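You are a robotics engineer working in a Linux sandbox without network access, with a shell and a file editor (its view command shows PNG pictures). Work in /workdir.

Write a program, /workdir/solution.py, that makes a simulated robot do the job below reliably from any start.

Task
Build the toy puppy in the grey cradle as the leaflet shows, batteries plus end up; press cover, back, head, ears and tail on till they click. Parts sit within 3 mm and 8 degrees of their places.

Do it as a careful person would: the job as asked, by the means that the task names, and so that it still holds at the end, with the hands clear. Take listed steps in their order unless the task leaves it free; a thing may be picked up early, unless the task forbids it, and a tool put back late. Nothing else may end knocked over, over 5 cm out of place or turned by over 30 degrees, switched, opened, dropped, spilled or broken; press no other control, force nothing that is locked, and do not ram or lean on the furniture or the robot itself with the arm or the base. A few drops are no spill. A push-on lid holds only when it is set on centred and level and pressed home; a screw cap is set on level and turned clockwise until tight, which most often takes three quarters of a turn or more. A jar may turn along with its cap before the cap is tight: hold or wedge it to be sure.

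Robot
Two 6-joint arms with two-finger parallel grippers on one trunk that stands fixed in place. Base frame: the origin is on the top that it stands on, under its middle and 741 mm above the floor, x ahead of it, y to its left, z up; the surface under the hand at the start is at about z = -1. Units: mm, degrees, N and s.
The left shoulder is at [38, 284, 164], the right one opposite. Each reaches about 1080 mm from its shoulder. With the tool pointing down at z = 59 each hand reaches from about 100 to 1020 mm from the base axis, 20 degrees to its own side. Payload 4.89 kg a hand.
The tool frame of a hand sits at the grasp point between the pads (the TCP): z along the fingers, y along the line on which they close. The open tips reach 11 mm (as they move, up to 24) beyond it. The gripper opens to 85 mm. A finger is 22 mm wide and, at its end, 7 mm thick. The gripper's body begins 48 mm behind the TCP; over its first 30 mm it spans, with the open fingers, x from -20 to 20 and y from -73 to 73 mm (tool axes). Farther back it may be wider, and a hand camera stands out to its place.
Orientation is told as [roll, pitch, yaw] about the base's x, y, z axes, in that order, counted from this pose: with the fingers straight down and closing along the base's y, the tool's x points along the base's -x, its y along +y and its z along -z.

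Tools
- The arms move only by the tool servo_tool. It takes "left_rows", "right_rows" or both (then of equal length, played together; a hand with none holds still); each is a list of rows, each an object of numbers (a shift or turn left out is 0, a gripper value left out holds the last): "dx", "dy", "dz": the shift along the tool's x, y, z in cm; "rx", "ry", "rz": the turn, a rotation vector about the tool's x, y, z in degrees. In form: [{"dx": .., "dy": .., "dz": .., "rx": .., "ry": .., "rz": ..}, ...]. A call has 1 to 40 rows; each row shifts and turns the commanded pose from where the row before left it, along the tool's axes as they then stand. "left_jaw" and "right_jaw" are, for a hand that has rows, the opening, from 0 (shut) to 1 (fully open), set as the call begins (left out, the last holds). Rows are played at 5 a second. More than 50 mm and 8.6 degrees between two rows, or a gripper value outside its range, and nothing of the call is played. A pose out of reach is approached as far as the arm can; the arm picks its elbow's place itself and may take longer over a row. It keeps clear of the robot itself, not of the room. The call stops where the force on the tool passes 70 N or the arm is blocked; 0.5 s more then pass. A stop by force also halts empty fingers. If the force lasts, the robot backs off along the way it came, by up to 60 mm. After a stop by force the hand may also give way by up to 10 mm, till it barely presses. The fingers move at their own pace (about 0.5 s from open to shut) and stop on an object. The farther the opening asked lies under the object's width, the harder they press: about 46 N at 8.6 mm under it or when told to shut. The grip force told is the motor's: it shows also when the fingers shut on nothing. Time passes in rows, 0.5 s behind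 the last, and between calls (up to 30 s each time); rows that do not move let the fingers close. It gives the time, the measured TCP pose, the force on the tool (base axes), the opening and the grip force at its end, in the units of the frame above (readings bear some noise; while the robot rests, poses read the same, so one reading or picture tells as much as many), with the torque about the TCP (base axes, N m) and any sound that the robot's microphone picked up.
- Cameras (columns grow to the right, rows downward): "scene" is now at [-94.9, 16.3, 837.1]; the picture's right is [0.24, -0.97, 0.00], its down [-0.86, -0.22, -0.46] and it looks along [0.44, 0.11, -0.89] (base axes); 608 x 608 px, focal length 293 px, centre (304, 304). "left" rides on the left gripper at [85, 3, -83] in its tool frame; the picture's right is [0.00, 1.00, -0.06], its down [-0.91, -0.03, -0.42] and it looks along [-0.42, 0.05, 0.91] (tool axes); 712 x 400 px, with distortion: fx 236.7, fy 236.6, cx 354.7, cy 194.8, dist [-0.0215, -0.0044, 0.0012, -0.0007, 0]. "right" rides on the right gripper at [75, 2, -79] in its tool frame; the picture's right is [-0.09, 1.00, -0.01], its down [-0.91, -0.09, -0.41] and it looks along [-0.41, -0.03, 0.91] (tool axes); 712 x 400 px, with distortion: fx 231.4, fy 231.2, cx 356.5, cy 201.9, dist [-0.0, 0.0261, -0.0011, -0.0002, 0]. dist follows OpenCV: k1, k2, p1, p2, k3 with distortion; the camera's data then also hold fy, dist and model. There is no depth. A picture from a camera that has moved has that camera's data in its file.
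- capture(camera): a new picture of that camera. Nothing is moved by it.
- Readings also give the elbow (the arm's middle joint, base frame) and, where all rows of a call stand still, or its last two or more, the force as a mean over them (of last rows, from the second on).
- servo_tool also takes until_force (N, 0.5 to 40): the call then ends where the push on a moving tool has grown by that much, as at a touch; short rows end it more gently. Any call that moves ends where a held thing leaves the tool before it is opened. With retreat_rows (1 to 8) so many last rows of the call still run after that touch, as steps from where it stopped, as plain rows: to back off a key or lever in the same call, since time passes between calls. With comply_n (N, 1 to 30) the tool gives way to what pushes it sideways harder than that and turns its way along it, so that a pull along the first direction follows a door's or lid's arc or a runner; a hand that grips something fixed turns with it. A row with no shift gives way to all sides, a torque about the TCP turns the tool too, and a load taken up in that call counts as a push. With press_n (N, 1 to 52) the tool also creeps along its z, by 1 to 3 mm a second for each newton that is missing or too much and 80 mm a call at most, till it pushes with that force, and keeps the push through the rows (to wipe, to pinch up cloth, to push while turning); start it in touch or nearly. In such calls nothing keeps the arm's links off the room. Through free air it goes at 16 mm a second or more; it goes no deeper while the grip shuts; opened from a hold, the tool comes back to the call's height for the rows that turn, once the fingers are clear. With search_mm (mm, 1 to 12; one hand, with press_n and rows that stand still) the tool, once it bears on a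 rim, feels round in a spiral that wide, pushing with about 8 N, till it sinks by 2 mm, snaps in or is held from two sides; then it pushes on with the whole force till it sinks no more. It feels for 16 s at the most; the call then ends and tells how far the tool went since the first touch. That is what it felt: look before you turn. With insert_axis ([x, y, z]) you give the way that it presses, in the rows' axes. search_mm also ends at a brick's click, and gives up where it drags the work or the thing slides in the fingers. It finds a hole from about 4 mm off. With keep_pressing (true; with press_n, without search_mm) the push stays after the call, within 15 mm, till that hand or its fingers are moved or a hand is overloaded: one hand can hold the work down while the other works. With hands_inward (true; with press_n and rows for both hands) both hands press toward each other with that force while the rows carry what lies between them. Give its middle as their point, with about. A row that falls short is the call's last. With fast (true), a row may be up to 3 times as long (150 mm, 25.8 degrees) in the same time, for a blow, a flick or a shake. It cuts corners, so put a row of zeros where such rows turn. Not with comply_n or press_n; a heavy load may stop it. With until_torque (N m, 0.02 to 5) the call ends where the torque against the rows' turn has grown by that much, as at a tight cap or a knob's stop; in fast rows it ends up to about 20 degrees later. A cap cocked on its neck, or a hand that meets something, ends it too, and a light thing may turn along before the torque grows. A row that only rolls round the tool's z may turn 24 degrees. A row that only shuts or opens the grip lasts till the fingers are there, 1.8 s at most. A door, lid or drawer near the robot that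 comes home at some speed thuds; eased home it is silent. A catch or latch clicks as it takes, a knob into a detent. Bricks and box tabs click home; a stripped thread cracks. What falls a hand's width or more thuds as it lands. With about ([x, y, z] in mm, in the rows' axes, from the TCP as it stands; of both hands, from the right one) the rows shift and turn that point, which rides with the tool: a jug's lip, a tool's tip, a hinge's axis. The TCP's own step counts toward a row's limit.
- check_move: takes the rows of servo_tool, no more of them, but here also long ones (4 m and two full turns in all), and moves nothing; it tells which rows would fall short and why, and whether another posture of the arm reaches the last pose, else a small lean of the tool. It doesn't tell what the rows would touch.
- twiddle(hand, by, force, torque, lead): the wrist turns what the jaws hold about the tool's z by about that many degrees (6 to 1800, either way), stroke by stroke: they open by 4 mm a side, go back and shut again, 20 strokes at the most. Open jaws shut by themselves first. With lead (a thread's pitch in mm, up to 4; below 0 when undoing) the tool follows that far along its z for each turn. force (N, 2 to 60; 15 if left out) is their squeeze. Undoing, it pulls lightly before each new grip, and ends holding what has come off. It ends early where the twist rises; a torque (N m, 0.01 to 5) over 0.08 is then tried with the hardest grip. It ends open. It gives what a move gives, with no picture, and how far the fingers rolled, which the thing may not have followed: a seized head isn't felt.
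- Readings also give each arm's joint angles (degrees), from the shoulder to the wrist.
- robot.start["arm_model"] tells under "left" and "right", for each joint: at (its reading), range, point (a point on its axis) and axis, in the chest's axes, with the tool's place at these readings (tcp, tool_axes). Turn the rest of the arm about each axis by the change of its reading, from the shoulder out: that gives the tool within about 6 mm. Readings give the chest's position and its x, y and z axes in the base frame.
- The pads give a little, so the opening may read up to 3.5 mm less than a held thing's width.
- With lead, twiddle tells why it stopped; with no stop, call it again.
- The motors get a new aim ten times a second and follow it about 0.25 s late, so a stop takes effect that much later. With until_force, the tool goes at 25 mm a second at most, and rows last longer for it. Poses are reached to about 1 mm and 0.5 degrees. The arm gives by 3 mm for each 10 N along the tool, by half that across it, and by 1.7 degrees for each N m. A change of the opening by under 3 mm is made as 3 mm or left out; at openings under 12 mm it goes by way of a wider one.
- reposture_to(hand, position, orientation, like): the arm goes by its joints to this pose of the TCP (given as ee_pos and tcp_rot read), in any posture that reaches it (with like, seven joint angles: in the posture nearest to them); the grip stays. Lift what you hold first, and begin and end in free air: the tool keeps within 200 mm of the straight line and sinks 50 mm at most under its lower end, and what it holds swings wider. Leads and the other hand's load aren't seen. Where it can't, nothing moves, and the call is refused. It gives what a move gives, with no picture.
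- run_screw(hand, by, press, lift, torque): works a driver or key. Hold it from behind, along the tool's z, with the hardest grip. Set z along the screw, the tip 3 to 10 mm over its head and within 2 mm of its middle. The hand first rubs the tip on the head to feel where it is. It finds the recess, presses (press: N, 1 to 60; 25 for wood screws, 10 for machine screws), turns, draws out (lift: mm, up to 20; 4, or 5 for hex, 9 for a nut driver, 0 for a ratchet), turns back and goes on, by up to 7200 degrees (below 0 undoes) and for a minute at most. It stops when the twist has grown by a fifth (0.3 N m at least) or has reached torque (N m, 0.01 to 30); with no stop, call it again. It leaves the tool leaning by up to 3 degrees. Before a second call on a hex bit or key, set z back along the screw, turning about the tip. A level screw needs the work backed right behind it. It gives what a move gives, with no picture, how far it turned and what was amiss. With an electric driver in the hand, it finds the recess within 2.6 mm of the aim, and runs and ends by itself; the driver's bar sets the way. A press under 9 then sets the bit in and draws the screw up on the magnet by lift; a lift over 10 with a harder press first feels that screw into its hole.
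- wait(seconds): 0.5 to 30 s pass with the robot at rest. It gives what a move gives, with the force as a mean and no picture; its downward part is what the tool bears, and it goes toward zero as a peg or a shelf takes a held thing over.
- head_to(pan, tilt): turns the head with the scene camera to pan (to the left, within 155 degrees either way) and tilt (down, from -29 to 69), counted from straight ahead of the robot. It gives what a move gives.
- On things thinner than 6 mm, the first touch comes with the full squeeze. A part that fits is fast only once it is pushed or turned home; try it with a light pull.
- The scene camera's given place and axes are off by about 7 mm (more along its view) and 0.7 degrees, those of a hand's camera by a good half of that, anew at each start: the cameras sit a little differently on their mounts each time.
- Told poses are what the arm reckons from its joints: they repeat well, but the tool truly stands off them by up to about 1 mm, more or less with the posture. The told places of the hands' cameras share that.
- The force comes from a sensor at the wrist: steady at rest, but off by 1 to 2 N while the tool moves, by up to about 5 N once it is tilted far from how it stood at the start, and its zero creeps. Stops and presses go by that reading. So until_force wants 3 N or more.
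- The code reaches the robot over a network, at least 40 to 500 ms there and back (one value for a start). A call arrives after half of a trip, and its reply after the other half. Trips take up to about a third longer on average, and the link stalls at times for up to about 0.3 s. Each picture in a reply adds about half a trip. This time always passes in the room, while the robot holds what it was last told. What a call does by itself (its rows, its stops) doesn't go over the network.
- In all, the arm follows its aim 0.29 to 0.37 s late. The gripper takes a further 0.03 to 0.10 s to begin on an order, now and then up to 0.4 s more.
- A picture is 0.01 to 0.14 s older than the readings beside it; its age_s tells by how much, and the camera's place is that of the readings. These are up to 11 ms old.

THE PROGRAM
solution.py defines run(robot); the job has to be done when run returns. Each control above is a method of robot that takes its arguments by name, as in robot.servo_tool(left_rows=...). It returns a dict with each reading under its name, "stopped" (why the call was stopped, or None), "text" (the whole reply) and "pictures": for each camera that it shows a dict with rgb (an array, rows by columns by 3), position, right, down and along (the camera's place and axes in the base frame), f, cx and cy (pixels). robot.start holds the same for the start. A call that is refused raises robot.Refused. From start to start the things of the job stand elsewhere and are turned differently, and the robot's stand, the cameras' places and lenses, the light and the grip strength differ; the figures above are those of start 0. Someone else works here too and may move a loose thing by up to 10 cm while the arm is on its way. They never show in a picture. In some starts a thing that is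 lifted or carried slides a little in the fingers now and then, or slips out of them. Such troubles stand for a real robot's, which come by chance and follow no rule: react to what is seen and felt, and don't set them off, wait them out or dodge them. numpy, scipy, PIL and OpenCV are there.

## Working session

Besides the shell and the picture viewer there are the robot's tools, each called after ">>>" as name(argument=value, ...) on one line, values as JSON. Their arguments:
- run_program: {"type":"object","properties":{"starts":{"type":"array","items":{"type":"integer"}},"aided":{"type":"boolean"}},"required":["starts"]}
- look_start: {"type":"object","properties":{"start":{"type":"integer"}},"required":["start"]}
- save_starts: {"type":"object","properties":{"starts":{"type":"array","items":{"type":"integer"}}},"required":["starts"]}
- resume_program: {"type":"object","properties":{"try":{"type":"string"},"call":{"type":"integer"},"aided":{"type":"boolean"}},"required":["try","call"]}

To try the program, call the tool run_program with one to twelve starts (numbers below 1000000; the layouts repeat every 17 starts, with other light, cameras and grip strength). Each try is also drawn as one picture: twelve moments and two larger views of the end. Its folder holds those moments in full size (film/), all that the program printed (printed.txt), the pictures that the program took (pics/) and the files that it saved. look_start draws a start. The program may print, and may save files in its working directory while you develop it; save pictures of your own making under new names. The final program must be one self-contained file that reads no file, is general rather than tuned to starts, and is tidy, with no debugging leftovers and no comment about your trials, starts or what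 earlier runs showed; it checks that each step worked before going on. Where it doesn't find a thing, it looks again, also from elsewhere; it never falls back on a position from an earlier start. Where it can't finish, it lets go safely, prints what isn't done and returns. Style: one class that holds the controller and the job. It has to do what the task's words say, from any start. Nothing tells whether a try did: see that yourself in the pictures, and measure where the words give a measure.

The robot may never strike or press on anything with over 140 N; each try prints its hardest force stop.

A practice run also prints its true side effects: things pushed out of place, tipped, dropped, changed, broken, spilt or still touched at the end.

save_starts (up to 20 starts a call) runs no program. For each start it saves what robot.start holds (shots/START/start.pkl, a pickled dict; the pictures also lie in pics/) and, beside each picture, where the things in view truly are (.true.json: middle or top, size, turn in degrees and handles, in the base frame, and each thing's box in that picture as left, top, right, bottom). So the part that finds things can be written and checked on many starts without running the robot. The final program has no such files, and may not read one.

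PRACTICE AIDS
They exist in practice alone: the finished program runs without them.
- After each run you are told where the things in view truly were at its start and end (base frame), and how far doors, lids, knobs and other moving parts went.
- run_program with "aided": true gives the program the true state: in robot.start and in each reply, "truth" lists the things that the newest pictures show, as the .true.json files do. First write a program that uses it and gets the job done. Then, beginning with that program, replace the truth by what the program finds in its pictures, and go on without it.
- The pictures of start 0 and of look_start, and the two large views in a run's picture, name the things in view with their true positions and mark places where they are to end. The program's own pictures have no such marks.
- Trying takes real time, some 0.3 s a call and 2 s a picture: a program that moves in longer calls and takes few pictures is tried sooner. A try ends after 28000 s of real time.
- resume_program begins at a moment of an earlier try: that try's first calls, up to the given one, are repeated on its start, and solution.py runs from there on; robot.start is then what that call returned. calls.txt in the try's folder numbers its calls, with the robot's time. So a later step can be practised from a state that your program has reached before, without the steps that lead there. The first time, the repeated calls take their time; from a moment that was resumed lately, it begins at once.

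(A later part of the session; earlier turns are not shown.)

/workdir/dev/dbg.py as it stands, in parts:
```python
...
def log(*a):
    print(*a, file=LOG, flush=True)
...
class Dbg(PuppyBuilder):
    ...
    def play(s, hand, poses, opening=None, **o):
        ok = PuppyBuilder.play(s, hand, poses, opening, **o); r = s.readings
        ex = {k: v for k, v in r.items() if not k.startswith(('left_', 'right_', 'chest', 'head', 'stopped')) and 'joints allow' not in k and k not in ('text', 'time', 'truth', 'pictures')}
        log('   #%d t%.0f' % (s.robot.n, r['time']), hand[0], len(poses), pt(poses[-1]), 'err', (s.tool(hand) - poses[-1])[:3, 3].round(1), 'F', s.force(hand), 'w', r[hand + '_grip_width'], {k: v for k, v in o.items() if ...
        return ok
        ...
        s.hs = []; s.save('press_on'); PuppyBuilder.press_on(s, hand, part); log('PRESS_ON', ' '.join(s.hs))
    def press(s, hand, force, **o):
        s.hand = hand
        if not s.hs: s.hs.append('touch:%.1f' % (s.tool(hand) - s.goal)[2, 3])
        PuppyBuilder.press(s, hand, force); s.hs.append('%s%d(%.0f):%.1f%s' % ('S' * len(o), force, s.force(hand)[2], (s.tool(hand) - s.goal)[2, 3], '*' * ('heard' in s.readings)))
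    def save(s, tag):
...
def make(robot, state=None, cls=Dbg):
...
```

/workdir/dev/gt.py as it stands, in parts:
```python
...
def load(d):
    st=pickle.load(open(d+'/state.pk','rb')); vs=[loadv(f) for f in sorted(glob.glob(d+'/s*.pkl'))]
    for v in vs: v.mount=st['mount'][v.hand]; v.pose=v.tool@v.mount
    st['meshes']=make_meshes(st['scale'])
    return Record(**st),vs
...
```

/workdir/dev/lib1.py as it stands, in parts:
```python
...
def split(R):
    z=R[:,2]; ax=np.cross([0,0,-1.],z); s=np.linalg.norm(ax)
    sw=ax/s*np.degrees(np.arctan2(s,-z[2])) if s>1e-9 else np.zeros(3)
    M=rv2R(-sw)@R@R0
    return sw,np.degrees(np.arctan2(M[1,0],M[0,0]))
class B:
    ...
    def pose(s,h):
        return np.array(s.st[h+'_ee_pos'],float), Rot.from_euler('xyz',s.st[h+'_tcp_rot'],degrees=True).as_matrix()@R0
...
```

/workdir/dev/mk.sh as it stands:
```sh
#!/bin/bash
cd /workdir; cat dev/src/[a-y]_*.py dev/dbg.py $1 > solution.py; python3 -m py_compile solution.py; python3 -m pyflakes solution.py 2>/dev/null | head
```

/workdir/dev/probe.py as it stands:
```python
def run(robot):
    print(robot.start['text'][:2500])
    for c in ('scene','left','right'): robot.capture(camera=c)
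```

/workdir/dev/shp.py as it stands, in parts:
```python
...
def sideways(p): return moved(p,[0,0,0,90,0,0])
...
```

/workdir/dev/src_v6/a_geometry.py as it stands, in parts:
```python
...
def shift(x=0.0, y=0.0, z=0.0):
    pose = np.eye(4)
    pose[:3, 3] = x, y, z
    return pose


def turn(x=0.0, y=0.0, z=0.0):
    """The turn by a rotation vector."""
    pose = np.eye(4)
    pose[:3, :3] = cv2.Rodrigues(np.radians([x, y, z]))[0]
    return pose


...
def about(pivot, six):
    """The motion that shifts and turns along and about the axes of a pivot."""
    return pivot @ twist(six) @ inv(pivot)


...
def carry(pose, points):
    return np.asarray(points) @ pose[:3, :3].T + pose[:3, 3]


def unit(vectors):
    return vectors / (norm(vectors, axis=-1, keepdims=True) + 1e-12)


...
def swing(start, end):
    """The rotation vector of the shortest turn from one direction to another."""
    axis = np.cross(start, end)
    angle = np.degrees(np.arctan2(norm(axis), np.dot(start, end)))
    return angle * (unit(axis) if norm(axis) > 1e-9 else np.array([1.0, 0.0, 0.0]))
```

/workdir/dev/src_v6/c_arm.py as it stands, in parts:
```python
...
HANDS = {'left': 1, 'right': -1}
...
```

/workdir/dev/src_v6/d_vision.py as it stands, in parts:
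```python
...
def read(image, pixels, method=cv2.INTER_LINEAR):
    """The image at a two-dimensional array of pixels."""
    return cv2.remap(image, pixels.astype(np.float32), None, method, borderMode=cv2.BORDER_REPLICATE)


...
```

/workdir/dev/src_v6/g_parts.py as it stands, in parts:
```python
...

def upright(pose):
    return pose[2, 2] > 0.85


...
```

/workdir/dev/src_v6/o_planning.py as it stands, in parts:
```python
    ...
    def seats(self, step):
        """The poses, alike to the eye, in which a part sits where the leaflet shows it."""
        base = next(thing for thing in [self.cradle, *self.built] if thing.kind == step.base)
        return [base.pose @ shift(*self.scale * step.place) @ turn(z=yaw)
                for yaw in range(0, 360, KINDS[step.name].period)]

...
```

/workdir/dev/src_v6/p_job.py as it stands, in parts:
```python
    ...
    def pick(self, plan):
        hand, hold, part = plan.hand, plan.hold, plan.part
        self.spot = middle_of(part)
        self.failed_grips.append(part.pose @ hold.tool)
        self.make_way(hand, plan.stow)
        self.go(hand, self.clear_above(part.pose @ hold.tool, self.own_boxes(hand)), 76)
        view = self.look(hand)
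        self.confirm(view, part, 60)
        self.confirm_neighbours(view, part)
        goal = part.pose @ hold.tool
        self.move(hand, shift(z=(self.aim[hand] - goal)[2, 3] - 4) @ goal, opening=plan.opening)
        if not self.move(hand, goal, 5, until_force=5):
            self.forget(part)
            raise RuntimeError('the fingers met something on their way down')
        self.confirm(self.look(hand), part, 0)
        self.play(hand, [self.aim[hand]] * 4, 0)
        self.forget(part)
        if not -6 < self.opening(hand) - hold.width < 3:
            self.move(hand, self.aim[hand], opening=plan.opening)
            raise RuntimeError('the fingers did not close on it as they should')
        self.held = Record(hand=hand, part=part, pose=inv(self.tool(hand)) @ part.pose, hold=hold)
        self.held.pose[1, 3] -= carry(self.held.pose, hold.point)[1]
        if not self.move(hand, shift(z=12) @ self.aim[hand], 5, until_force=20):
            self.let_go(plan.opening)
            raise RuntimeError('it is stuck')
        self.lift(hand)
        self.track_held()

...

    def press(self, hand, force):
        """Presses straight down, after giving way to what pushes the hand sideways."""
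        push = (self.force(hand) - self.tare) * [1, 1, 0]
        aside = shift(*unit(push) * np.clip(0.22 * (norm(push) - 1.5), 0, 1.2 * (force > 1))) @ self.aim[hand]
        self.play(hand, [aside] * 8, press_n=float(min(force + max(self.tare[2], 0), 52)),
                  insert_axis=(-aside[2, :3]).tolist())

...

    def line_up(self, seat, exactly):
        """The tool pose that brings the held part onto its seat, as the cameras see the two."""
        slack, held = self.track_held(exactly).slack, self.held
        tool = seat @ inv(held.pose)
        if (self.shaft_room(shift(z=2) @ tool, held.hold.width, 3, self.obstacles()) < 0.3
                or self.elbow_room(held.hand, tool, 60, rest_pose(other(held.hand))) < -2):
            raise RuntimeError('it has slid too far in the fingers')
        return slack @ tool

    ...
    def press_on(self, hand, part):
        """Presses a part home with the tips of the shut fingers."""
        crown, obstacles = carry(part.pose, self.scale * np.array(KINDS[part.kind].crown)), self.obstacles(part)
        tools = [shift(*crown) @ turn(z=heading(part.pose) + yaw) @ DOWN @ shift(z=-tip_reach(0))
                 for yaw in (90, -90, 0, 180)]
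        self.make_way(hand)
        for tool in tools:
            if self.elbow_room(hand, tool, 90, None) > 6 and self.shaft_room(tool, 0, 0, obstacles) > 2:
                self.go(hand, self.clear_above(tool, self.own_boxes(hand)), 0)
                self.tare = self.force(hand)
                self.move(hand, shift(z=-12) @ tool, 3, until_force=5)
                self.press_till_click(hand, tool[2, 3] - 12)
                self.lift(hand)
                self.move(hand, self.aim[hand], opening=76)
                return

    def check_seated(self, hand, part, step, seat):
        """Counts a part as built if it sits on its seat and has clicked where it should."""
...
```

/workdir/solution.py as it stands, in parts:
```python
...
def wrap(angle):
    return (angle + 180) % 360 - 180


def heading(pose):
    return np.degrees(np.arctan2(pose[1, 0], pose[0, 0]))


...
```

```bash
cd /workdir && python3 - <<'P'
f='dev/src/p_job.py'; s=open(f).read()
old=s[s.index("    def press(self, hand, force):"):s.index("    def line_up(")]
new='''    def press(self, hand, force, way=None):
        """Presses along the given way, or else straight down after yielding to what pushes the hand sideways."""
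        tool = self.aim[hand]
        if way is None:
            push, way = (self.force(hand) - self.tare) * [1, 1, 0], np.array([0, 0, -1])
            tool = shift(*unit(push) * np.clip(0.22 * (norm(push) - 1.5), 0, 1.2 * (force > 1))) @ tool
        self.play(hand, [tool] * 8, press_n=float(min(force + max(self.tare[2], 0), 52)),
                  insert_axis=(way @ tool[:3, :3]).tolist())

    def press_till_click(self, hand, lowest, way=None):
        """Presses harder and harder until a click is heard or the hand has sunk too far, and eases off."""
        for force in (10, 17, 24, 31, 38, 45, 52):
            if self.snapped or self.tool(hand)[2, 3] < lowest:
                break
            self.press(hand, force, way)
        self.press(hand, 1, way)

'''
s=s.replace(old,new)
s=s.replace('''"""Presses a part home with the tips of the shut fingers."""''','''"""Presses a part home with the tips of the shut fingers, toward its foot so that it stays upright."""''')
s=s.replace("self.press_till_click(hand, tool[2, 3] - 12)","self.press_till_click(hand, tool[2, 3] - 12, unit((part.pose[:3, 3] - crown) * [0.5, 0.5, 1]))")
open(f,'w').write(s)
f='dev/dbg.py'; s=open(f).read()
s=s.replace("def press(s, hand, force, **o):","def press(s, hand, force, way=None, **o):").replace("PuppyBuilder.press(s, hand, force);","PuppyBuilder.press(s, hand, force, way);")
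open(f,'w').write(s)
P
cat > dev/x6.py <<'P'
def run(robot):
    b=make(robot,'/workdir/runs/046_start3017/state_328.pk'); b.aim={h:b.tool(h) for h in HANDS}
    part=b.built.pop(); seat=b.seats(part.step)[0]; b.snapped=False; b.goal=seat
    b.check_seated('left',part,part.step,seat)
P
bash dev/mk.sh dev/x6.py; head -12 runs/049_start3017/log.txt | cut -c1-200
```

```text
   look s105 left #329
   look s106 right #330
INSPECT tail True [0.4 0.5 1.6] [-0.3  0.3  0.1] [1.93, 1.95, 1.83] 
STATE press_on 330
   #331 t843 r 24 [ 400. -560.  360.] lean [0. 0.] yaw 0.0 err [-0.6  0.4  0.3] F [0.31 0.12 0.  ] w 76.3    
   #332 t851 l 38 [ 325.6 -158.1  237.2] lean [0. 0.] yaw -179.4 err [-0.7 -0.8  0.4] F [0.3 0.7 0.6] w 0.0    
   #333 t854 l 13 [ 325.6 -158.1  200.2] lean [0. 0.] yaw -179.4 err [ 0.  -0.  11.9] F [0.2 0.5 1.3] w 0.0 {'until_force': 5} NOT stopped in row 11 (left hand): FORCE; the commanded pose now lies on 
   #334 t857 l 8 [ 325.4 -158.3  212.1] lean [0. 0.] yaw -179.4 err [ 0.5 -0.1 -0.4] F [-0.35 -0.92  9.52] w 0.0 {'press_n': 10.6}   
   #335 t859 l 8 [ 325.9 -158.5  211.7] lean [-0.1 -0.3] yaw -179.7 err [-0.3 -1.7 -0.6] F [-0.07 -2.89 16.58] w 0.0 {'press_n': 17.6}   
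   #336 t862 l 8 [ 325.6 -160.7  211.1] lean [-0.5 -0.5] yaw -179.7 err [ 0.4 -0.9 -1. ] F [-0.34 -6.21 23.67] w 0.0 {'press_n': 24.6}   
   #337 t864 l 8 [ 325.9 -162.8  210.1] lean [-0.8 -0.6] yaw -179.8 err [ 0.1 -0.1 -0.5] F [-1.21 -3.73 31.27] w 0.0 {'press_n': 31.6}   
   #338 t867 l 8 [ 325.8 -163.6  209.6] lean [-0.8 -0.8] yaw -179.8 err [ 0.3  0.6 -0.1] F [-0.69 -2.38 38.55] w 0.0 {'press_n': 38.6}   
```

>>> resume_program(try="045_start3017", call=327)

```text
start 3017: the program ran to its end; ended at 872 s after 13 calls; force stops 0; side effects: none; picture: runs/050_start3017/film.png
truly, at the start (base frame, mm): belly shell middle [249.0, -395.0, 21.0], turned 88.0 degrees; tested gearbox middle [337.0, -462.0, 41.0], turned -33.0 degrees; green battery middle [436.0, 298.0, 26.0], turned -48.0 degrees; green battery middle [397.0, 226.0, 26.0], turned -57.0 degrees; left leg middle [313.0, 254.0, 39.0], turned -9.0 degrees; left leg middle [351.0, 297.0, 39.0], turned 35.0 degrees; right leg middle [273.0, 286.0, 39.0], turned -112.0 degrees; right leg middle [305.0, 359.0, 39.0], turned -180.0 degrees; red collar middle [357.0, 106.0, 5.0], turned 68.0 degrees; battery cover middle [412.0, 181.0, 10.0], turned -102.0 degrees; back shell middle [421.0, -414.0, 43.0], turned 83.0 degrees; puppy head middle [331.0, -329.0, 27.0], turned 124.0 degrees; brown ear middle [201.0, 254.0, 15.0], turned -144.0 degrees; brown ear middle [263.0, 192.0, 15.0], turned 178.0 degrees; puppy tail middle [303.0, 159.0, 24.0], turned -75.0 degrees; puppy leaflet middle [614.0, -204.0, 124.0], turned -83.0 degrees
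truly, at the end (base frame, mm): belly shell middle [326.0, -83.0, 66.0], turned -88.0 degrees; left leg middle [292.0, -134.0, 44.0], turned -88.0 degrees; left leg middle [289.0, -28.0, 44.0], turned -88.0 degrees; right leg middle [363.0, -132.0, 44.0], turned -90.0 degrees; right leg middle [359.0, -25.0, 44.0], turned -89.0 degrees; red collar middle [358.0, 106.0, 5.0], turned 68.0 degrees; back shell middle [326.0, -83.0, 119.0], turned -88.0 degrees; puppy head middle [331.0, -329.0, 27.0], turned 124.0 degrees; brown ear middle [201.0, 254.0, 15.0], turned -144.0 degrees; brown ear middle [264.0, 192.0, 15.0], turned 178.0 degrees; puppy tail middle [328.0, -148.0, 164.0], turned -88.0 degrees; puppy leaflet middle [614.0, -204.0, 124.0], turned -83.0 degrees; body tray middle [337.0, -407.0, 3.0], turned -95.0 degrees
```

```bash
cd /workdir && cut -c1-190 runs/050_start3017/log.txt
```

```text
   look s105 left #329
   look s106 right #330
INSPECT tail True [0.3 0.5 1.5] [-0.1  0.3  0.3] [1.93, 1.93, 1.82] 
STATE press_on 330
   #331 t843 r 24 [ 400. -560.  360.] lean [0. 0.] yaw 0.0 err [-0.7  0.2  0.4] F [0.3  0.02 0.09] w 76.3    
   #332 t851 l 38 [ 325.7 -158.2  237.1] lean [0. 0.] yaw -179.2 err [ 0.1 -0.4 -0.2] F [0.2 0.9 0.4] w 0.0    
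   #333 t854 l 13 [ 325.7 -158.2  200.1] lean [0. 0.] yaw -179.2 err [-0.1 -0.9 12. ] F [0.2 0.5 1.5] w 0.0 {'until_force': 5} NOT stopped in row 12 (left hand): FORCE; the commanded pose no
   #334 t857 l 8 [ 325.7 -158.3  212.1] lean [0. 0.] yaw -179.2 err [-0.1 -0.6 -0.3] F [ 0.36 -0.97  8.96] w 0.0 {'press_n': 10.4}   
   #335 t859 l 8 [ 325.6 -158.9  211.8] lean [-0.1 -0.1] yaw -179.4 err [ 0.4  0.1 -0.3] F [-0.26 -2.3  15.97] w 0.0 {'press_n': 17.4}   
   #336 t862 l 8 [ 326.  -158.8  211.5] lean [-0.4 -0.2] yaw -179.5 err [ 0.2 -0.7 -0.4] F [-0.49 -4.24 23.08] w 0.0 {'press_n': 24.4}   
   #337 t864 l 8 [ 326.2 -159.5  211.1] lean [-0.7 -0.4] yaw -179.5 err [ 0.1 -0.8 -0.7] F [ 0.32 -7.49 29.16] w 0.0 {'press_n': 31.4}   
   #338 t867 l 8 [ 326.3 -160.3  210.4] lean [-1.1 -0.6] yaw -179.6 err [ 0.1  0.1 -0.4] F [-0.81 -7.55 36.86] w 0.0 {'press_n': 38.4}   {'heard': 'snap'}
   #339 t869 l 8 [ 326.4 -160.2  210. ] lean [-1.2 -0.6] yaw -179.5 err [-0.5  1.2  1. ] F [ 0.33 -0.65  7.29] w 0.0 {'press_n': 1.4}   
   #340 t871 l 3 [ 325.9 -159.   236. ] lean [0.2 0.1] yaw -179.4 err [-0.1  0.1 -0.2] F [-0.2  0.9  0.1] w 0.0    
   #341 t872 l 1 [ 325.8 -158.9  235.8] lean [0.2 0.1] yaw -179.4 err [ 0.1  0.1 -1.3] F [0.22 0.59 0.02] w 76.3    
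PRESS_ON touch:73.4 10(9):73.1 17(16):72.8 24(23):72.4 31(29):71.7 38(37):71.3* 1(7):72.3
```

```bash
cd /workdir && sed -i 's/unit((part.pose\[:3, 3\] - crown) \* \[0.5, 0.5, 1\]))/unit(part.pose[:3, 3] - crown))/' dev/src/p_job.py && grep -n "crown))" dev/src/p_job.py && bash dev/mk.sh dev/x6.py
```

```text
229:        crown, obstacles = carry(part.pose, self.scale * np.array(KINDS[part.kind].crown)), self.obstacles(part)
238:                self.press_till_click(hand, tool[2, 3] - 12, unit(part.pose[:3, 3] - crown))
```

>>> resume_program(try="045_start3017", call=327)

```text
start 3017: the program ran to its end; ended at 872 s after 13 calls; force stops 0; side effects: none; picture: runs/051_start3017/film.png
truly, at the start (base frame, mm): belly shell middle [249.0, -395.0, 21.0], turned 88.0 degrees; tested gearbox middle [337.0, -462.0, 41.0], turned -33.0 degrees; green battery middle [436.0, 298.0, 26.0], turned -48.0 degrees; green battery middle [397.0, 226.0, 26.0], turned -57.0 degrees; left leg middle [313.0, 254.0, 39.0], turned -9.0 degrees; left leg middle [351.0, 297.0, 39.0], turned 35.0 degrees; right leg middle [273.0, 286.0, 39.0], turned -112.0 degrees; right leg middle [305.0, 359.0, 39.0], turned -180.0 degrees; red collar middle [357.0, 106.0, 5.0], turned 68.0 degrees; battery cover middle [412.0, 181.0, 10.0], turned -102.0 degrees; back shell middle [421.0, -414.0, 43.0], turned 83.0 degrees; puppy head middle [331.0, -329.0, 27.0], turned 124.0 degrees; brown ear middle [201.0, 254.0, 15.0], turned -144.0 degrees; brown ear middle [263.0, 192.0, 15.0], turned 178.0 degrees; puppy tail middle [303.0, 159.0, 24.0], turned -75.0 degrees; puppy leaflet middle [614.0, -204.0, 124.0], turned -83.0 degrees
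truly, at the end (base frame, mm): belly shell middle [326.0, -83.0, 66.0], turned -88.0 degrees; left leg middle [292.0, -134.0, 44.0], turned -88.0 degrees; left leg middle [289.0, -28.0, 44.0], turned -88.0 degrees; right leg middle [363.0, -132.0, 44.0], turned -90.0 degrees; right leg middle [359.0, -25.0, 44.0], turned -89.0 degrees; red collar middle [358.0, 106.0, 5.0], turned 68.0 degrees; back shell middle [326.0, -83.0, 119.0], turned -88.0 degrees; puppy head middle [331.0, -329.0, 27.0], turned 124.0 degrees; brown ear middle [201.0, 254.0, 15.0], turned -144.0 degrees; brown ear middle [264.0, 192.0, 15.0], turned 178.0 degrees; puppy tail middle [328.0, -148.0, 164.0], turned -87.0 degrees; puppy leaflet middle [614.0, -204.0, 124.0], turned -83.0 degrees; body tray middle [337.0, -407.0, 3.0], turned -95.0 degrees
```

```bash
cd /workdir && cut -c1-190 runs/051_start3017/log.txt | tail -11; grep -A45 "^PLAN #381" runs/046_start3017/log.txt | grep -v "look" | cut -c1-190 | head -36
```

```text
   #332 t851 l 38 [ 325.7 -158.2  237.1] lean [0. 0.] yaw -179.2 err [-0.4 -0.6  0.2] F [0.4 1.1 0.4] w 0.0    
   #333 t854 l 13 [ 325.7 -158.2  200.1] lean [0. 0.] yaw -179.2 err [-0.5 -0.3 12.1] F [0.3 0.4 1.6] w 0.0 {'until_force': 5} NOT stopped in row 11 (left hand): FORCE; the commanded pose no
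   #334 t857 l 8 [ 325.6 -158.4  212.2] lean [0. 0.] yaw -179.2 err [ 0.1 -0.  -0.4] F [-0.54 -1.09  9.26] w 0.0 {'press_n': 10.4}   
   #335 t859 l 8 [ 325.7 -158.4  211.8] lean [-0.2 -0.4] yaw -178.9 err [-0.2  0.3 -0.1] F [ 0.21 -3.49 15.78] w 0.0 {'press_n': 17.4}   
   #336 t862 l 8 [ 325.5 -158.1  211.7] lean [-0.5 -0.6] yaw -179.0 err [ 0.2 -0.1  0. ] F [-0.22 -5.08 22.84] w 0.0 {'press_n': 24.4}   
   #337 t864 l 8 [ 325.7 -158.2  211.7] lean [-0.8 -0.7] yaw -179.0 err [ 0.1  0.1 -0.3] F [-0.13 -7.74 29.11] w 0.0 {'press_n': 31.4}   
   #338 t867 l 8 [ 325.8 -158.1  211.4] lean [-1.2 -0.8] yaw -179.0 err [ 0.2  0.3 -0.8] F [ -1.63 -10.29  35.79] w 0.0 {'press_n': 38.4}   {'heard': 'snap'}
   #339 t869 l 8 [ 326.  -157.8  210.6] lean [-1.6 -0.9] yaw -179.0 err [ 0.  -0.7  0.5] F [-0.36 -1.74  7.31] w 0.0 {'press_n': 1.4}   
   #340 t871 l 3 [ 326.  -158.5  236.1] lean [ 0.1 -0.2] yaw -178.9 err [-0.2  0.1 -0.2] F [0.3 0.6 0.2] w 0.0    
   #341 t872 l 1 [ 325.8 -158.4  235.9] lean [ 0.1 -0.2] yaw -178.9 err [ 0.  -0.  -0.2] F [0.28 0.59 0.29] w 76.3    
PRESS_ON touch:73.5 10(9):73.1 17(16):73.0 24(23):73.0 31(29):72.7 38(36):71.9* 1(7):72.4
PLAN #381 t949 cpu117 ear [263.8 191.    0.3] [ 0.   0.  -1.8] left cost 2.0 [ 0.   0.  30.4] lean [0. 0.] yaw 90.0  w 13.3 open 31.3
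   #382 t955 r 19 [ 400. -560.  360.] lean [0. 0.] yaw 0.0 err [-0.9 -0.1  0.1] F [ 0.56 -0.29  0.19] w 76.0    
   #383 t961 l 24 [263.8 191.   75.6] lean [0. 0.] yaw 88.2 err [-0.3  0.4 -0. ] F [ 0.43  0.21 -0.12] w 76.3    
   fit ear s121 x [-0.1 -0.1  0.   0.   0.  -1.5] m 1.81 
   cand ear [([264.0, 191.0, 16.0], 1.0, 1.89), ([264.0, 191.0, 16.0], 1.0, 1.84)]
   fit ear s121 x [0. 0. 0. 0. 0. 0.] m 0.00 
   #385 t963 l 1 [263.8 190.9  71.6] lean [0. 0.] yaw 86.6 err [-0.3  0.2 -0.2] F [0.7 0.3 0.5] w 31.9    
   #386 t966 l 9 [263.8 190.9  30.6] lean [0. 0.] yaw 86.6 err [-0.1  0.2  0.4] F [0.1 0.1 0.3] w 31.9 {'until_force': 5}   
   fit ear s122 x [0.  0.2 0.  0.  0.  5.9] m 1.40 
   #388 t968 l 4 [263.7 191.1  31. ] lean [-0.1  0.1] yaw 86.5 err [ 0.  -0.1  0.2] F [0.22 0.58 0.68] w 13.2    
   #389 t970 l 3 [263.7 191.   43.2] lean [ 0.4 -0. ] yaw 87.0 err [-0.1 -0.1 -0.3] F [0.4 0.4 0.3] w 13.2 {'until_force': 20}   
   #390 t971 l 2 [263.6 190.9  52.9] lean [ 0.4 -0. ] yaw 87.0 err [0.  0.1 0.3] F [ 0.6  0.  -0.2] w 13.2    
   track ear first 1.45 best 1.45   [0. 0. 0.] [ 0.  0. -0.]
   #392 t977 l 22 [311.6 -30.5 255.9] lean [-0.   0.1] yaw -5.6 err [-0.7 -0.4  0.5] F [ 0.05 -0.07  0.41] w 13.2    
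   track ear first 2.16 best 2.16   [0. 0. 0.] [ 0.  0. -0.]
   #394 t979 l 3 [311.6 -30.5 245.9] lean [-0.   0.1] yaw -5.6 err [0.1 0.1 0.2] F [0.5 0.4 0.4] w 13.2 {'until_force': 5}   
   #396 t987 r 28 [444.3 -66.1 367. ] lean [11.6 43.5] yaw 165.0 err [-1.2  0.6  0.3] F [1.62 0.07 0.38] w 76.0    
   ear s125,s126 x [-0.1 -0.2  0.6 -0.1 -1.1  0.3] m 1.89 slack [-0.8  0.2 -0.3]
LINE [1.89, 1.78, 1.62, 1.33, 0.97] [-0.1 -0.2  0.6] [-0.1 -1.1  0.3]
   #398 t990 l 4 [311.1 -30.1 238.2] lean [-0.1  1.2] yaw -4.7 err [ 0.1  0.6 -0.5] F [0.4 0.4 0.2] w 13.2 {'until_force': 5}   
   #399 t992 l 10 [311.1 -30.1 223. ] lean [-0.1  1.2] yaw -4.7 err [0.3 0.  9.3] F [0.4 0.1 1.2] w 13.2 {'until_force': 5} NOT stopped in row 7 (left hand): FORCE; the commanded pose now li
   #400 t993 l 1 [311.1 -30.1 234.8] lean [-0.1  1.2] yaw -4.7 err [ 0.2  0.  -0.4] F [0.4 0.  0. ] w 13.2 {'until_force': 5}   
   #401 t995 l 8 [310.7 -29.7 223. ] lean [-0.1  1.2] yaw -4.7 err [-0.1 -0.7  9.5] F [1.  0.2 0.9] w 13.2 {'until_force': 5} NOT stopped in row 6 (left hand): FORCE; the commanded pose now 
   #402 t996 l 1 [310.7 -29.7 235. ] lean [-0.1  1.2] yaw -4.7 err [-0.2 -0.6 -0.5] F [0.7 0.8 0.5] w 13.2 {'until_force': 5}   
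   #403 t998 l 8 [311.2 -30.9 223. ] lean [-0.1  1.2] yaw -4.7 err [-0.7  0.4  9.3] F [ 0.5 -0.4  1. ] w 13.2 {'until_force': 5} NOT stopped in row 6 (left hand): FORCE; the commanded pose n
   #404 t999 l 1 [311.2 -30.9 234.8] lean [-0.1  1.2] yaw -4.7 err [-0.7  0.7 -0.3] F [0.1 0.3 0.4] w 13.2 {'until_force': 5}   
   #405 t1002 l 8 [311.7 -29.4 223. ] lean [-0.1  1.2] yaw -4.7 err [-0.3 -0.5  5.2] F [ 1.2 -0.3  1.4] w 13.2 {'until_force': 5} NOT stopped in row 8 (left hand): FORCE; the commanded pose 
   #406 t1004 l 8 [311.7 -29.4 228.2] lean [-0.1  1.2] yaw -4.7 err [-0.2 -0.5 -0.2] F [-0.07  0.83  7.33] w 13.2 {'press_n': 8.2}   
   #407 t1006 l 8 [311.5 -29.9 228. ] lean [-0.3  1.4] yaw -4.5 err [ 0.1 -0.1  0. ] F [-0.47  1.2  10.  ] w 13.2 {'press_n': 10.2}   
   #408 t1009 l 8 [311.6 -30.  228. ] lean [-0.3  1.4] yaw -4.5 err [ 0.  -0.1 -0.2] F [-1.54  2.04 16.26] w 13.2 {'press_n': 17.2}   
   #409 t1011 l 8 [311.4 -30.  227.8] lean [-0.3  1.4] yaw -4.4 err [ 0.4 -0.4 -0.3] F [-2.82  3.24 24.01] w 13.2 {'press_n': 24.2}   
   #410 t1014 l 8 [311.3 -30.  227.5] lean [-0.3  1.4] yaw -4.4 err [ 0.3 -0.  -0.9] F [-2.42  2.   29.73] w 13.2 {'press_n': 31.2}   {'heard': 'snap'}
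   #411 t1016 l 8 [311.6 -30.  226.6] lean [-0.5  0.9] yaw -4.5 err [-0.5  0.2  0.3] F [ 1.45 -0.79  4.86] w 13.2 {'press_n': 1.2}   
INSERT touch:5.3 touch:5.5 touch:5.3 touch:1.2 8(7):1.0 10(10):1.0 17(16):0.8 24(24):0.5 31(30):-0.4* 1(5):-0.1 [-0.   0.3]
   #412 t1018 l 1 [311.1 -29.8 226.9] lean [-0.4  1.2] yaw -4.5 err [-0.1  0.2 -0.1] F [0.74 0.15 0.42] w 19.9    
   #413 t1019 l 5 [311.  -29.6 271.8] lean [-0.4  1.2] yaw -4.4 err [-0.2  0.4  0.2] F [0.6 0.5 0. ] w 19.9    
```

```bash
cd /workdir && cp dev/probe.py solution.py && python3 - <<'P'
import cv2,numpy as np,glob,json
d='runs/045_start3017/pics/'
ims=[]
for n in ['443','446','455','457','504','506','562','564']:
    f=glob.glob(d+n+'_*.png')[0]; im=cv2.imread(f)[::-1,::-1].copy(); im=(255*(im/255.)**.8).astype(np.uint8); im=cv2.resize(im[40:340,210:500],None,fx=1.6,fy=1.6,interpolation=cv2.INTER_CUBIC); cv2.putText(im,f[-13:],(5,20),0,.6,(0,0,255),2); ims.append(im)
cv2.imwrite('/tmp/a.jpg',np.vstack([np.hstack(ims[i:i+4]) for i in range(0,8,4)]))
P
```

```text
(no output)
```

View /tmp/a.jpg

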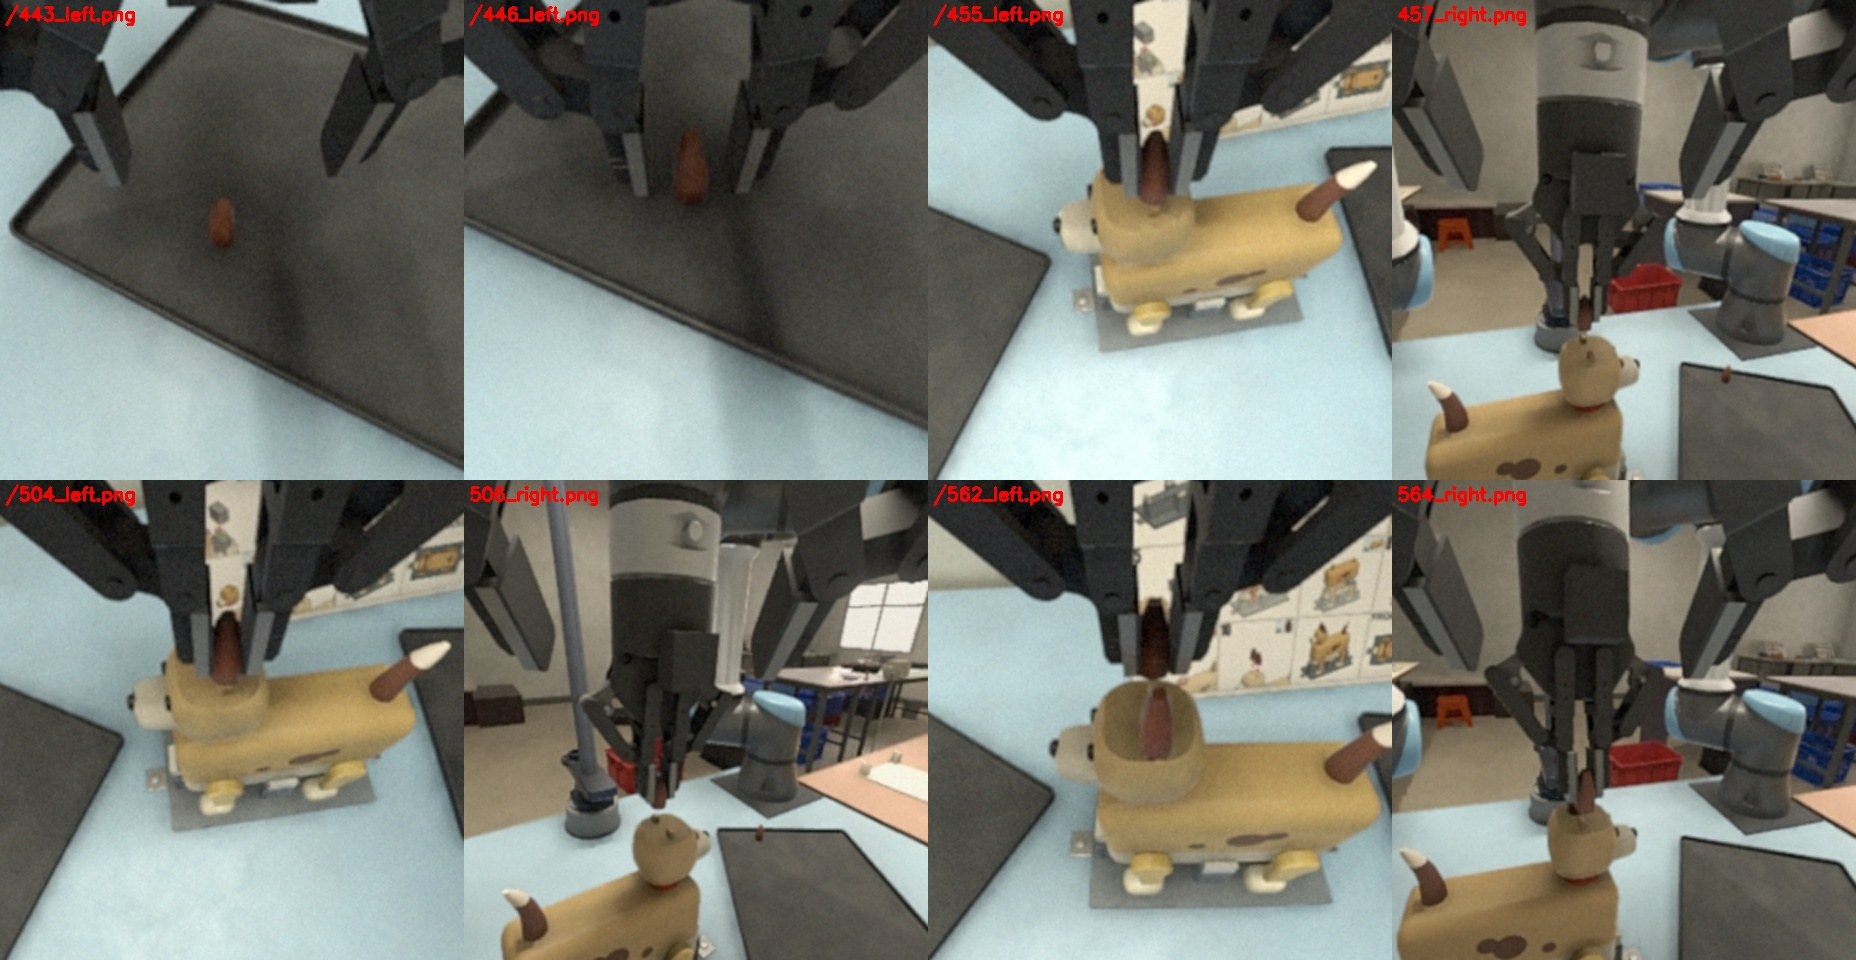

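```bash
cd /workdir && cp dev/final_v2.py solution.py; cat > dev/t25.py <<'P'
exec(open('/workdir/dev/off.py').read())
import collections
R=collections.defaultdict(list); shown=False
for d in sorted(glob.glob('/workdir/runs/0[1-4][0-9]_*')):
    fs=sorted(glob.glob(d+'/s[0-9]*.pkl'))
    if len(fs)<100: continue
    try:
        if not pickle.load(open(fs[30],'rb')).get('truth'): continue
    except Exception: continue
    prev=None
    for f in fs:
        try: p=pickle.load(open(f,'rb'))
        except Exception: continue
        h=p.get('held')
        if h and not prev and p['cam']==h[0]:
            T=p['tools'][h[0]]; P=T@h[2]
            if not shown: print(p['truth'][0]); shown=True
            c=[t for t in p['truth'] if h[1] in t['name'] and 'middle' in t]
            if c and P[2,2]>.99:
                t=min(c,key=lambda t:norm(np.array(t['middle'])-T[:3,3]))
                if norm(np.array(t['middle'])-T[:3,3])<70:
                    ty=[v for k,v in t.items() if 'turn' in k][0]; gy=np.degrees(np.arctan2(T[1,1],T[0,1])); w=lambda a:wrap(4*a)/4
                    R[h[1]].append((w(ty-gy),w(heading(P)-ty),abs(h[2][1,0])>.7))
        prev=h
for k,v in R.items():
    v=np.array(v)
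    for a in (0,1):
        u=v[v[:,2]==a]
        if len(u): print(k,'along' if a else 'across',len(u),'true-vs-pads',np.percentile(abs(u[:,0]),[50,90,100]).round(1),'est-vs-true',np.percentile(abs(u[:,1]),[50,90,100]).round(1))
P
timeout 570 python3 dev/t25.py
```

```text
{'name': 'belly shell', 'centre': [217.0, 340.0, 116.0], 'size': [167.0, 57.0, 40.0], 'yaw': 90.0, 'tilt': 0, 'foot_top_z': [96.0, 136.0]}
```

```bash
cd /workdir; sed -i "s/'middle'/'centre'/g; s/if 'turn' in k/if k=='yaw'/; s/R\[h\[1\]\].append((w(ty-gy),w(heading(P)-ty),abs(h\[2\]\[1,0\])>.7))/t.get('tilt',0)<4 and R[h[1]].append((w(ty-gy),w(heading(P)-ty),abs(h[2][1,0])>.7))/" dev/t25.py; timeout 570 python3 dev/t25.py
```

```text
{'name': 'belly shell', 'centre': [217.0, 340.0, 116.0], 'size': [167.0, 57.0, 40.0], 'yaw': 90.0, 'tilt': 0, 'foot_top_z': [96.0, 136.0]}
belly across 38 true-vs-pads [0.2 0.5 0.7] est-vs-true [0.2 0.5 0.5]
belly along 21 true-vs-pads [0.4 0.7 0.9] est-vs-true [0.4 0.5 0.6]
gearbox across 59 true-vs-pads [0.3 0.7 0.9] est-vs-true [0.3 0.6 0.6]
battery across 114 true-vs-pads [32.9 42.9 44.8] est-vs-true [33.  42.7 45. ]
battery along 2 true-vs-pads [17.5 19.6 20.1] est-vs-true [42.5 44.5 45. ]
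cover across 52 true-vs-pads [0.3 0.6 0.8] est-vs-true [0.4 0.7 1.1]
cover along 14 true-vs-pads [0.2 0.6 0.8] est-vs-true [0.4 0.7 0.7]
left leg across 7 true-vs-pads [0.4 0.7 1. ] est-vs-true [0.4 0.6 0.7]
left leg along 119 true-vs-pads [0.4 0.9 1.5] est-vs-true [0.3 0.9 1.6]
right leg across 3 true-vs-pads [0.3 0.3 0.3] est-vs-true [0.1 0.7 0.9]
right leg along 119 true-vs-pads [0.3 0.9 3.3] est-vs-true [0.4 0.9 3.1]
back across 61 true-vs-pads [0.3 0.5 0.9] est-vs-true [0.2 0.5 0.7]
tail across 50 true-vs-pads [ 0.5  1.5 21.2] est-vs-true [0.7 1.5 2. ]
collar across 32 true-vs-pads [24.4 36.9 42.8] est-vs-true [17.  35.  43.1]
collar along 18 true-vs-pads [32.  36.3 41.9] est-vs-true [25.  41.2 43. ]
head across 55 true-vs-pads [0.5 1.3 3.1] est-vs-true [0.4 1.1 3.1]
ear across 4 true-vs-pads [1.3 2.8 3.4] est-vs-true [0.8 2.8 3.4]
ear along 77 true-vs-pads [0.7 1.6 3.1] est-vs-true [1.2 4.4 9.7]
```

```bash
cd /workdir && cat > dev/t26.py <<'P'
exec(open('/workdir/dev/off.py').read())
import re,collections
R=collections.defaultdict(list); w=lambda a:wrap(4*a)/4
for d in sorted(glob.glob('/workdir/runs/0[2-4][0-9]_*/log.txt')):
    if d.split('/')[-2][:3] not in ('025','027','034','044','046','020','021','022'): continue
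    k=None
    for l in open(d):
        if l.startswith('PLAN'): k=l.split()[4]; n=0
        if l.startswith('   look'): last=l.split()[1]
        if l.startswith('LINE') and k in('ear','tail','cover','head'):
            n+=1
            if n>1: continue
            try: h=pickle.load(open(d[:-7]+last+'.pkl','rb'))['held'][2]
            except Exception: n=9; continue
            dl=np.array(re.findall(r'\[(.*?)\]',l)[-1].split(),float); h2=turn(*dl)@h
            def off(h):
                a=h[1,:2]; return w(np.degrees(np.arctan2(a[1],a[0])))
            cur=(off(h),off(h2))
        if l.startswith('INSERT') and k in('ear','tail','cover','head') and n==1: R[k].append((*cur,l.count('touch')))
for k,v in R.items():
    v=np.array(v); print(k,len(v),'before',np.percentile(abs(v[:,0]),[50,90,100]).round(1),'after',np.percentile(abs(v[:,1]),[50,90,100]).round(1),'after|small',np.percentile(abs(v[abs(v[:,0])<1,1]),[50,90,100]).round(1))
    print('   ',[(round(float(b),1),int(c)) for a,b,c in v if c>2 or abs(b)>3.5])
P
timeout 500 python3 dev/t26.py
```

```text
cover 63 before [0.2 0.5 0.7] after [0.2 0.5 0.8] after|small [0.2 0.5 0.8]
    [(0.2, 5)]
tail 60 before [0.6 1.7 3.5] after [0.5 1.6 4.4] after|small [0.4 1.  1.7]
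    [(-4.4, 1)]
head 63 before [0.3 0.7 1.1] after [0.6 1.2 1.8] after|small [0.6 1.2 1.8]
    [(0.6, 6), (-1.6, 3), (0.2, 15), (0.1, 3)]
ear 120 before [1.3 3.6 8.2] after [1.1 3.3 7. ] after|small [0.6 1.3 1.8]
    [(-5.3, 15), (-5.2, 15), (4.0, 3), (2.2, 3), (7.0, 15), (-0.6, 4), (-0.2, 3), (-4.0, 1), (-4.7, 4), (-0.7, 3), (-0.6, 5), (3.6, 1), (-4.0, 1), (-4.6, 1), (-5.3, 4)]
```

```bash
cd /workdir && python3 - <<'P'
f='dev/src/p_job.py'; s=open(f).read()
old='''        self.held = Record(hand=hand, part=part, pose=inv(self.tool(hand)) @ part.pose, hold=hold)
        self.held.pose[1, 3] -= carry(self.held.pose, hold.point)[1]
'''
new='''        self.held = Record(hand=hand, part=part, pose=squared(hold, inv(self.tool(hand)) @ part.pose), hold=hold)
'''
assert old in s; open(f,'w').write(s.replace(old,new))
f='dev/src/g_parts.py'; s=open(f).read()
s=s.replace('''def upright(pose):''','''def squared(hold, pose):
    """A part's pose in the tool's frame once the closing pads have centred and straightened it."""
    pivot = shift(*carry(pose, hold.point))
    return about(pivot, (0, -pivot[1, 3], 0, *swing((pose @ hold.tool)[:3, 1], (0, 1, 0)))) @ pose


def upright(pose):''')
open(f,'w').write(s)
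P
cat > solution.py <<'P'
def run(robot):
    def show(r): print({k:v for k,v in r.items() if k.startswith('left_') and k[5:8] in ('ee_','con','mea','gri','gra')},r.get('stopped'))
    show(robot.start)
    show(robot.servo_tool(left_rows=[{'dx':0}]*4,left_jaw=0))
    for i in range(3):
        show(robot.servo_tool(left_rows=[{'dx':0}]*4,left_jaw=.3))
        show(robot.servo_tool(left_rows=[{'dx':0}]*4,left_jaw=0))
P
```

```text
(no output)
```

>>> resume_program(try="045_start3015", call=427)

```text
start 3015: the program ran to its end; ended at 1034 s after 7 calls; force stops 1, the hardest at 70 N; side effects: pp ear1 is still touched; picture: runs/052_start3015/film.png
truly, at the start (base frame, mm): belly shell middle [233.0, -436.0, 23.0], turned 108.0 degrees; tested gearbox middle [320.0, -467.0, 42.0], turned 10.0 degrees; green battery middle [304.0, 257.0, 28.0], turned -75.0 degrees; green battery middle [329.0, 212.0, 28.0], turned 153.0 degrees; left leg middle [149.0, 210.0, 41.0], turned 98.0 degrees; left leg middle [242.0, 171.0, 41.0], turned -25.0 degrees; right leg middle [219.0, 249.0, 41.0], turned -155.0 degrees; right leg middle [186.0, 113.0, 41.0], turned -59.0 degrees; red collar middle [391.0, 113.0, 7.0], turned -160.0 degrees; battery cover middle [367.0, 175.0, 12.0], turned 47.0 degrees; back shell middle [388.0, -412.0, 45.0], turned 95.0 degrees; puppy head middle [286.0, -335.0, 29.0], turned 161.0 degrees; puppy tail middle [300.0, 93.0, 26.0], turned 55.0 degrees; puppy leaflet middle [634.0, -121.0, 123.0], turned -90.0 degrees
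truly, at the end (base frame, mm): belly shell middle [309.0, -135.0, 68.0], turned -93.0 degrees; left leg middle [277.0, -77.0, 46.0], turned -93.0 degrees; left leg middle [272.0, -182.0, 46.0], turned -92.0 degrees; right leg middle [347.0, -80.0, 46.0], turned -94.0 degrees; right leg middle [342.0, -185.0, 46.0], turned -92.0 degrees; red collar middle [311.0, -79.0, 146.0], turned -172.0 degrees; back shell middle [309.0, -135.0, 121.0], turned -92.0 degrees; puppy head middle [312.0, -67.0, 178.0], turned -92.0 degrees; brown ear middle [194.0, 38.0, 17.0], turned -133.0 degrees; brown ear middle [298.0, -81.0, 212.0], turned 87.0 degrees; puppy tail middle [306.0, -199.0, 165.0], turned -96.0 degrees; limb tray middle [259.0, 150.0, 5.0], turned -67.0 degrees; body tray middle [303.0, -422.0, 5.0], turned -83.0 degrees
{'left_ee_pos': [197.3, 35.8, 32.9], 'left_contact_force': [-0.3, -0.4, 0.4], 'left_grip_width': 25.7, 'left_grasp_force': 0.1} None
{'left_ee_pos': [196.9, 35.9, 33.5], 'left_contact_force': [-0.3, -0.8, 0.5], 'left_mean force': [-1.28, 0.61, 4.72], 'left_grip_width': 13.2, 'left_grasp_force': 42.9} stopped in row 1 (left hand): the force on the tool passed its limit at 70 N (the readings are from after the stop); the commanded pose is now the measured one
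{'left_ee_pos': [196.8, 35.9, 33.5], 'left_contact_force': [-0.4, -0.4, 0.3], 'left_mean force': [-0.28, -0.32, 0.27], 'left_grip_width': 25.1, 'left_grasp_force': 0.1} None
{'left_ee_pos': [196.8, 35.9, 33.6], 'left_contact_force': [-0.5, -0.6, -0.6], 'left_mean force': [-0.5, -0.62, 0.08], 'left_grip_width': 13.2, 'left_grasp_force': 43.1} None
{'left_ee_pos': [196.8, 35.9, 33.5], 'left_contact_force': [-0.6, -0.9, -0.6], 'left_mean force': [-0.67, -0.75, -0.54], 'left_grip_width': 25.7, 'left_grasp_force': 0.1} None
{'left_ee_pos': [196.8, 35.9, 33.6], 'left_contact_force': [-0.3, -0.8, -0.7], 'left_mean force': [-0.39, -0.69, -0.4], 'left_grip_width': 13.2, 'left_grasp_force': 43.0} None
{'left_ee_pos': [196.8, 35.9, 33.5], 'left_contact_force': [-0.1, -0.8, -0.5], 'left_mean force': [-0.01, -0.69, -0.3], 'left_grip_width': 25.7, 'left_grasp_force': 0.0} None
{'left_ee_pos': [196.8, 35.9, 33.6], 'left_contact_force': [0.0, -0.8, -0.2], 'left_mean force': [-0.03, -0.68, 0.04], 'left_grip_width': 13.2, 'left_grasp_force': 42.4} None
```

```bash
cd /workdir && cat > solution.py <<'P'
def run(robot):
    def show(r): print({k:v for k,v in r.items() if k.startswith('left_') and k[5:8] in ('ee_','con','mea','gri','gra')},r.get('stopped'),r['time'])
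    show(robot.servo_tool(left_rows=[{'dx':0}]*2,left_jaw=12.2/85))
    show(robot.servo_tool(left_rows=[{'dx':0}]*4,left_jaw=0))
P
```

```text
(no output)
```

>>> resume_program(try="045_start3015", call=427)

```text
start 3015: the program ran to its end; ended at 1026 s after 2 calls; force stops 0; side effects: pp ear1 is still touched; picture: runs/053_start3015/film.png
truly, at the start (base frame, mm): belly shell middle [233.0, -436.0, 23.0], turned 108.0 degrees; tested gearbox middle [320.0, -467.0, 42.0], turned 10.0 degrees; green battery middle [304.0, 257.0, 28.0], turned -75.0 degrees; green battery middle [329.0, 212.0, 28.0], turned 153.0 degrees; left leg middle [149.0, 210.0, 41.0], turned 98.0 degrees; left leg middle [242.0, 171.0, 41.0], turned -25.0 degrees; right leg middle [219.0, 249.0, 41.0], turned -155.0 degrees; right leg middle [186.0, 113.0, 41.0], turned -59.0 degrees; red collar middle [391.0, 113.0, 7.0], turned -160.0 degrees; battery cover middle [367.0, 175.0, 12.0], turned 47.0 degrees; back shell middle [388.0, -412.0, 45.0], turned 95.0 degrees; puppy head middle [286.0, -335.0, 29.0], turned 161.0 degrees; puppy tail middle [300.0, 93.0, 26.0], turned 55.0 degrees; puppy leaflet middle [634.0, -121.0, 123.0], turned -90.0 degrees
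truly, at the end (base frame, mm): belly shell middle [309.0, -135.0, 68.0], turned -93.0 degrees; left leg middle [277.0, -77.0, 46.0], turned -93.0 degrees; left leg middle [272.0, -182.0, 46.0], turned -92.0 degrees; right leg middle [347.0, -80.0, 46.0], turned -94.0 degrees; right leg middle [342.0, -185.0, 46.0], turned -92.0 degrees; red collar middle [311.0, -79.0, 146.0], turned -172.0 degrees; back shell middle [309.0, -135.0, 121.0], turned -92.0 degrees; puppy head middle [312.0, -67.0, 178.0], turned -92.0 degrees; brown ear middle [194.0, 38.0, 17.0], turned -133.0 degrees; brown ear middle [298.0, -81.0, 212.0], turned 87.0 degrees; puppy tail middle [306.0, -199.0, 165.0], turned -96.0 degrees; limb tray middle [259.0, 150.0, 5.0], turned -67.0 degrees; body tray middle [303.0, -422.0, 5.0], turned -83.0 degrees
{'left_ee_pos': [196.9, 35.7, 33.1], 'left_contact_force': [0.1, -0.4, 1.4], 'left_mean force': [-0.07, -0.33, 1.13], 'left_grip_width': 13.2, 'left_grasp_force': 1.7} None 1024.1
{'left_ee_pos': [196.9, 35.7, 33.1], 'left_contact_force': [0.2, 0.0, 0.3], 'left_mean force': [0.01, -0.24, 0.54], 'left_grip_width': 13.2, 'left_grasp_force': 42.4} None 1025.8
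```

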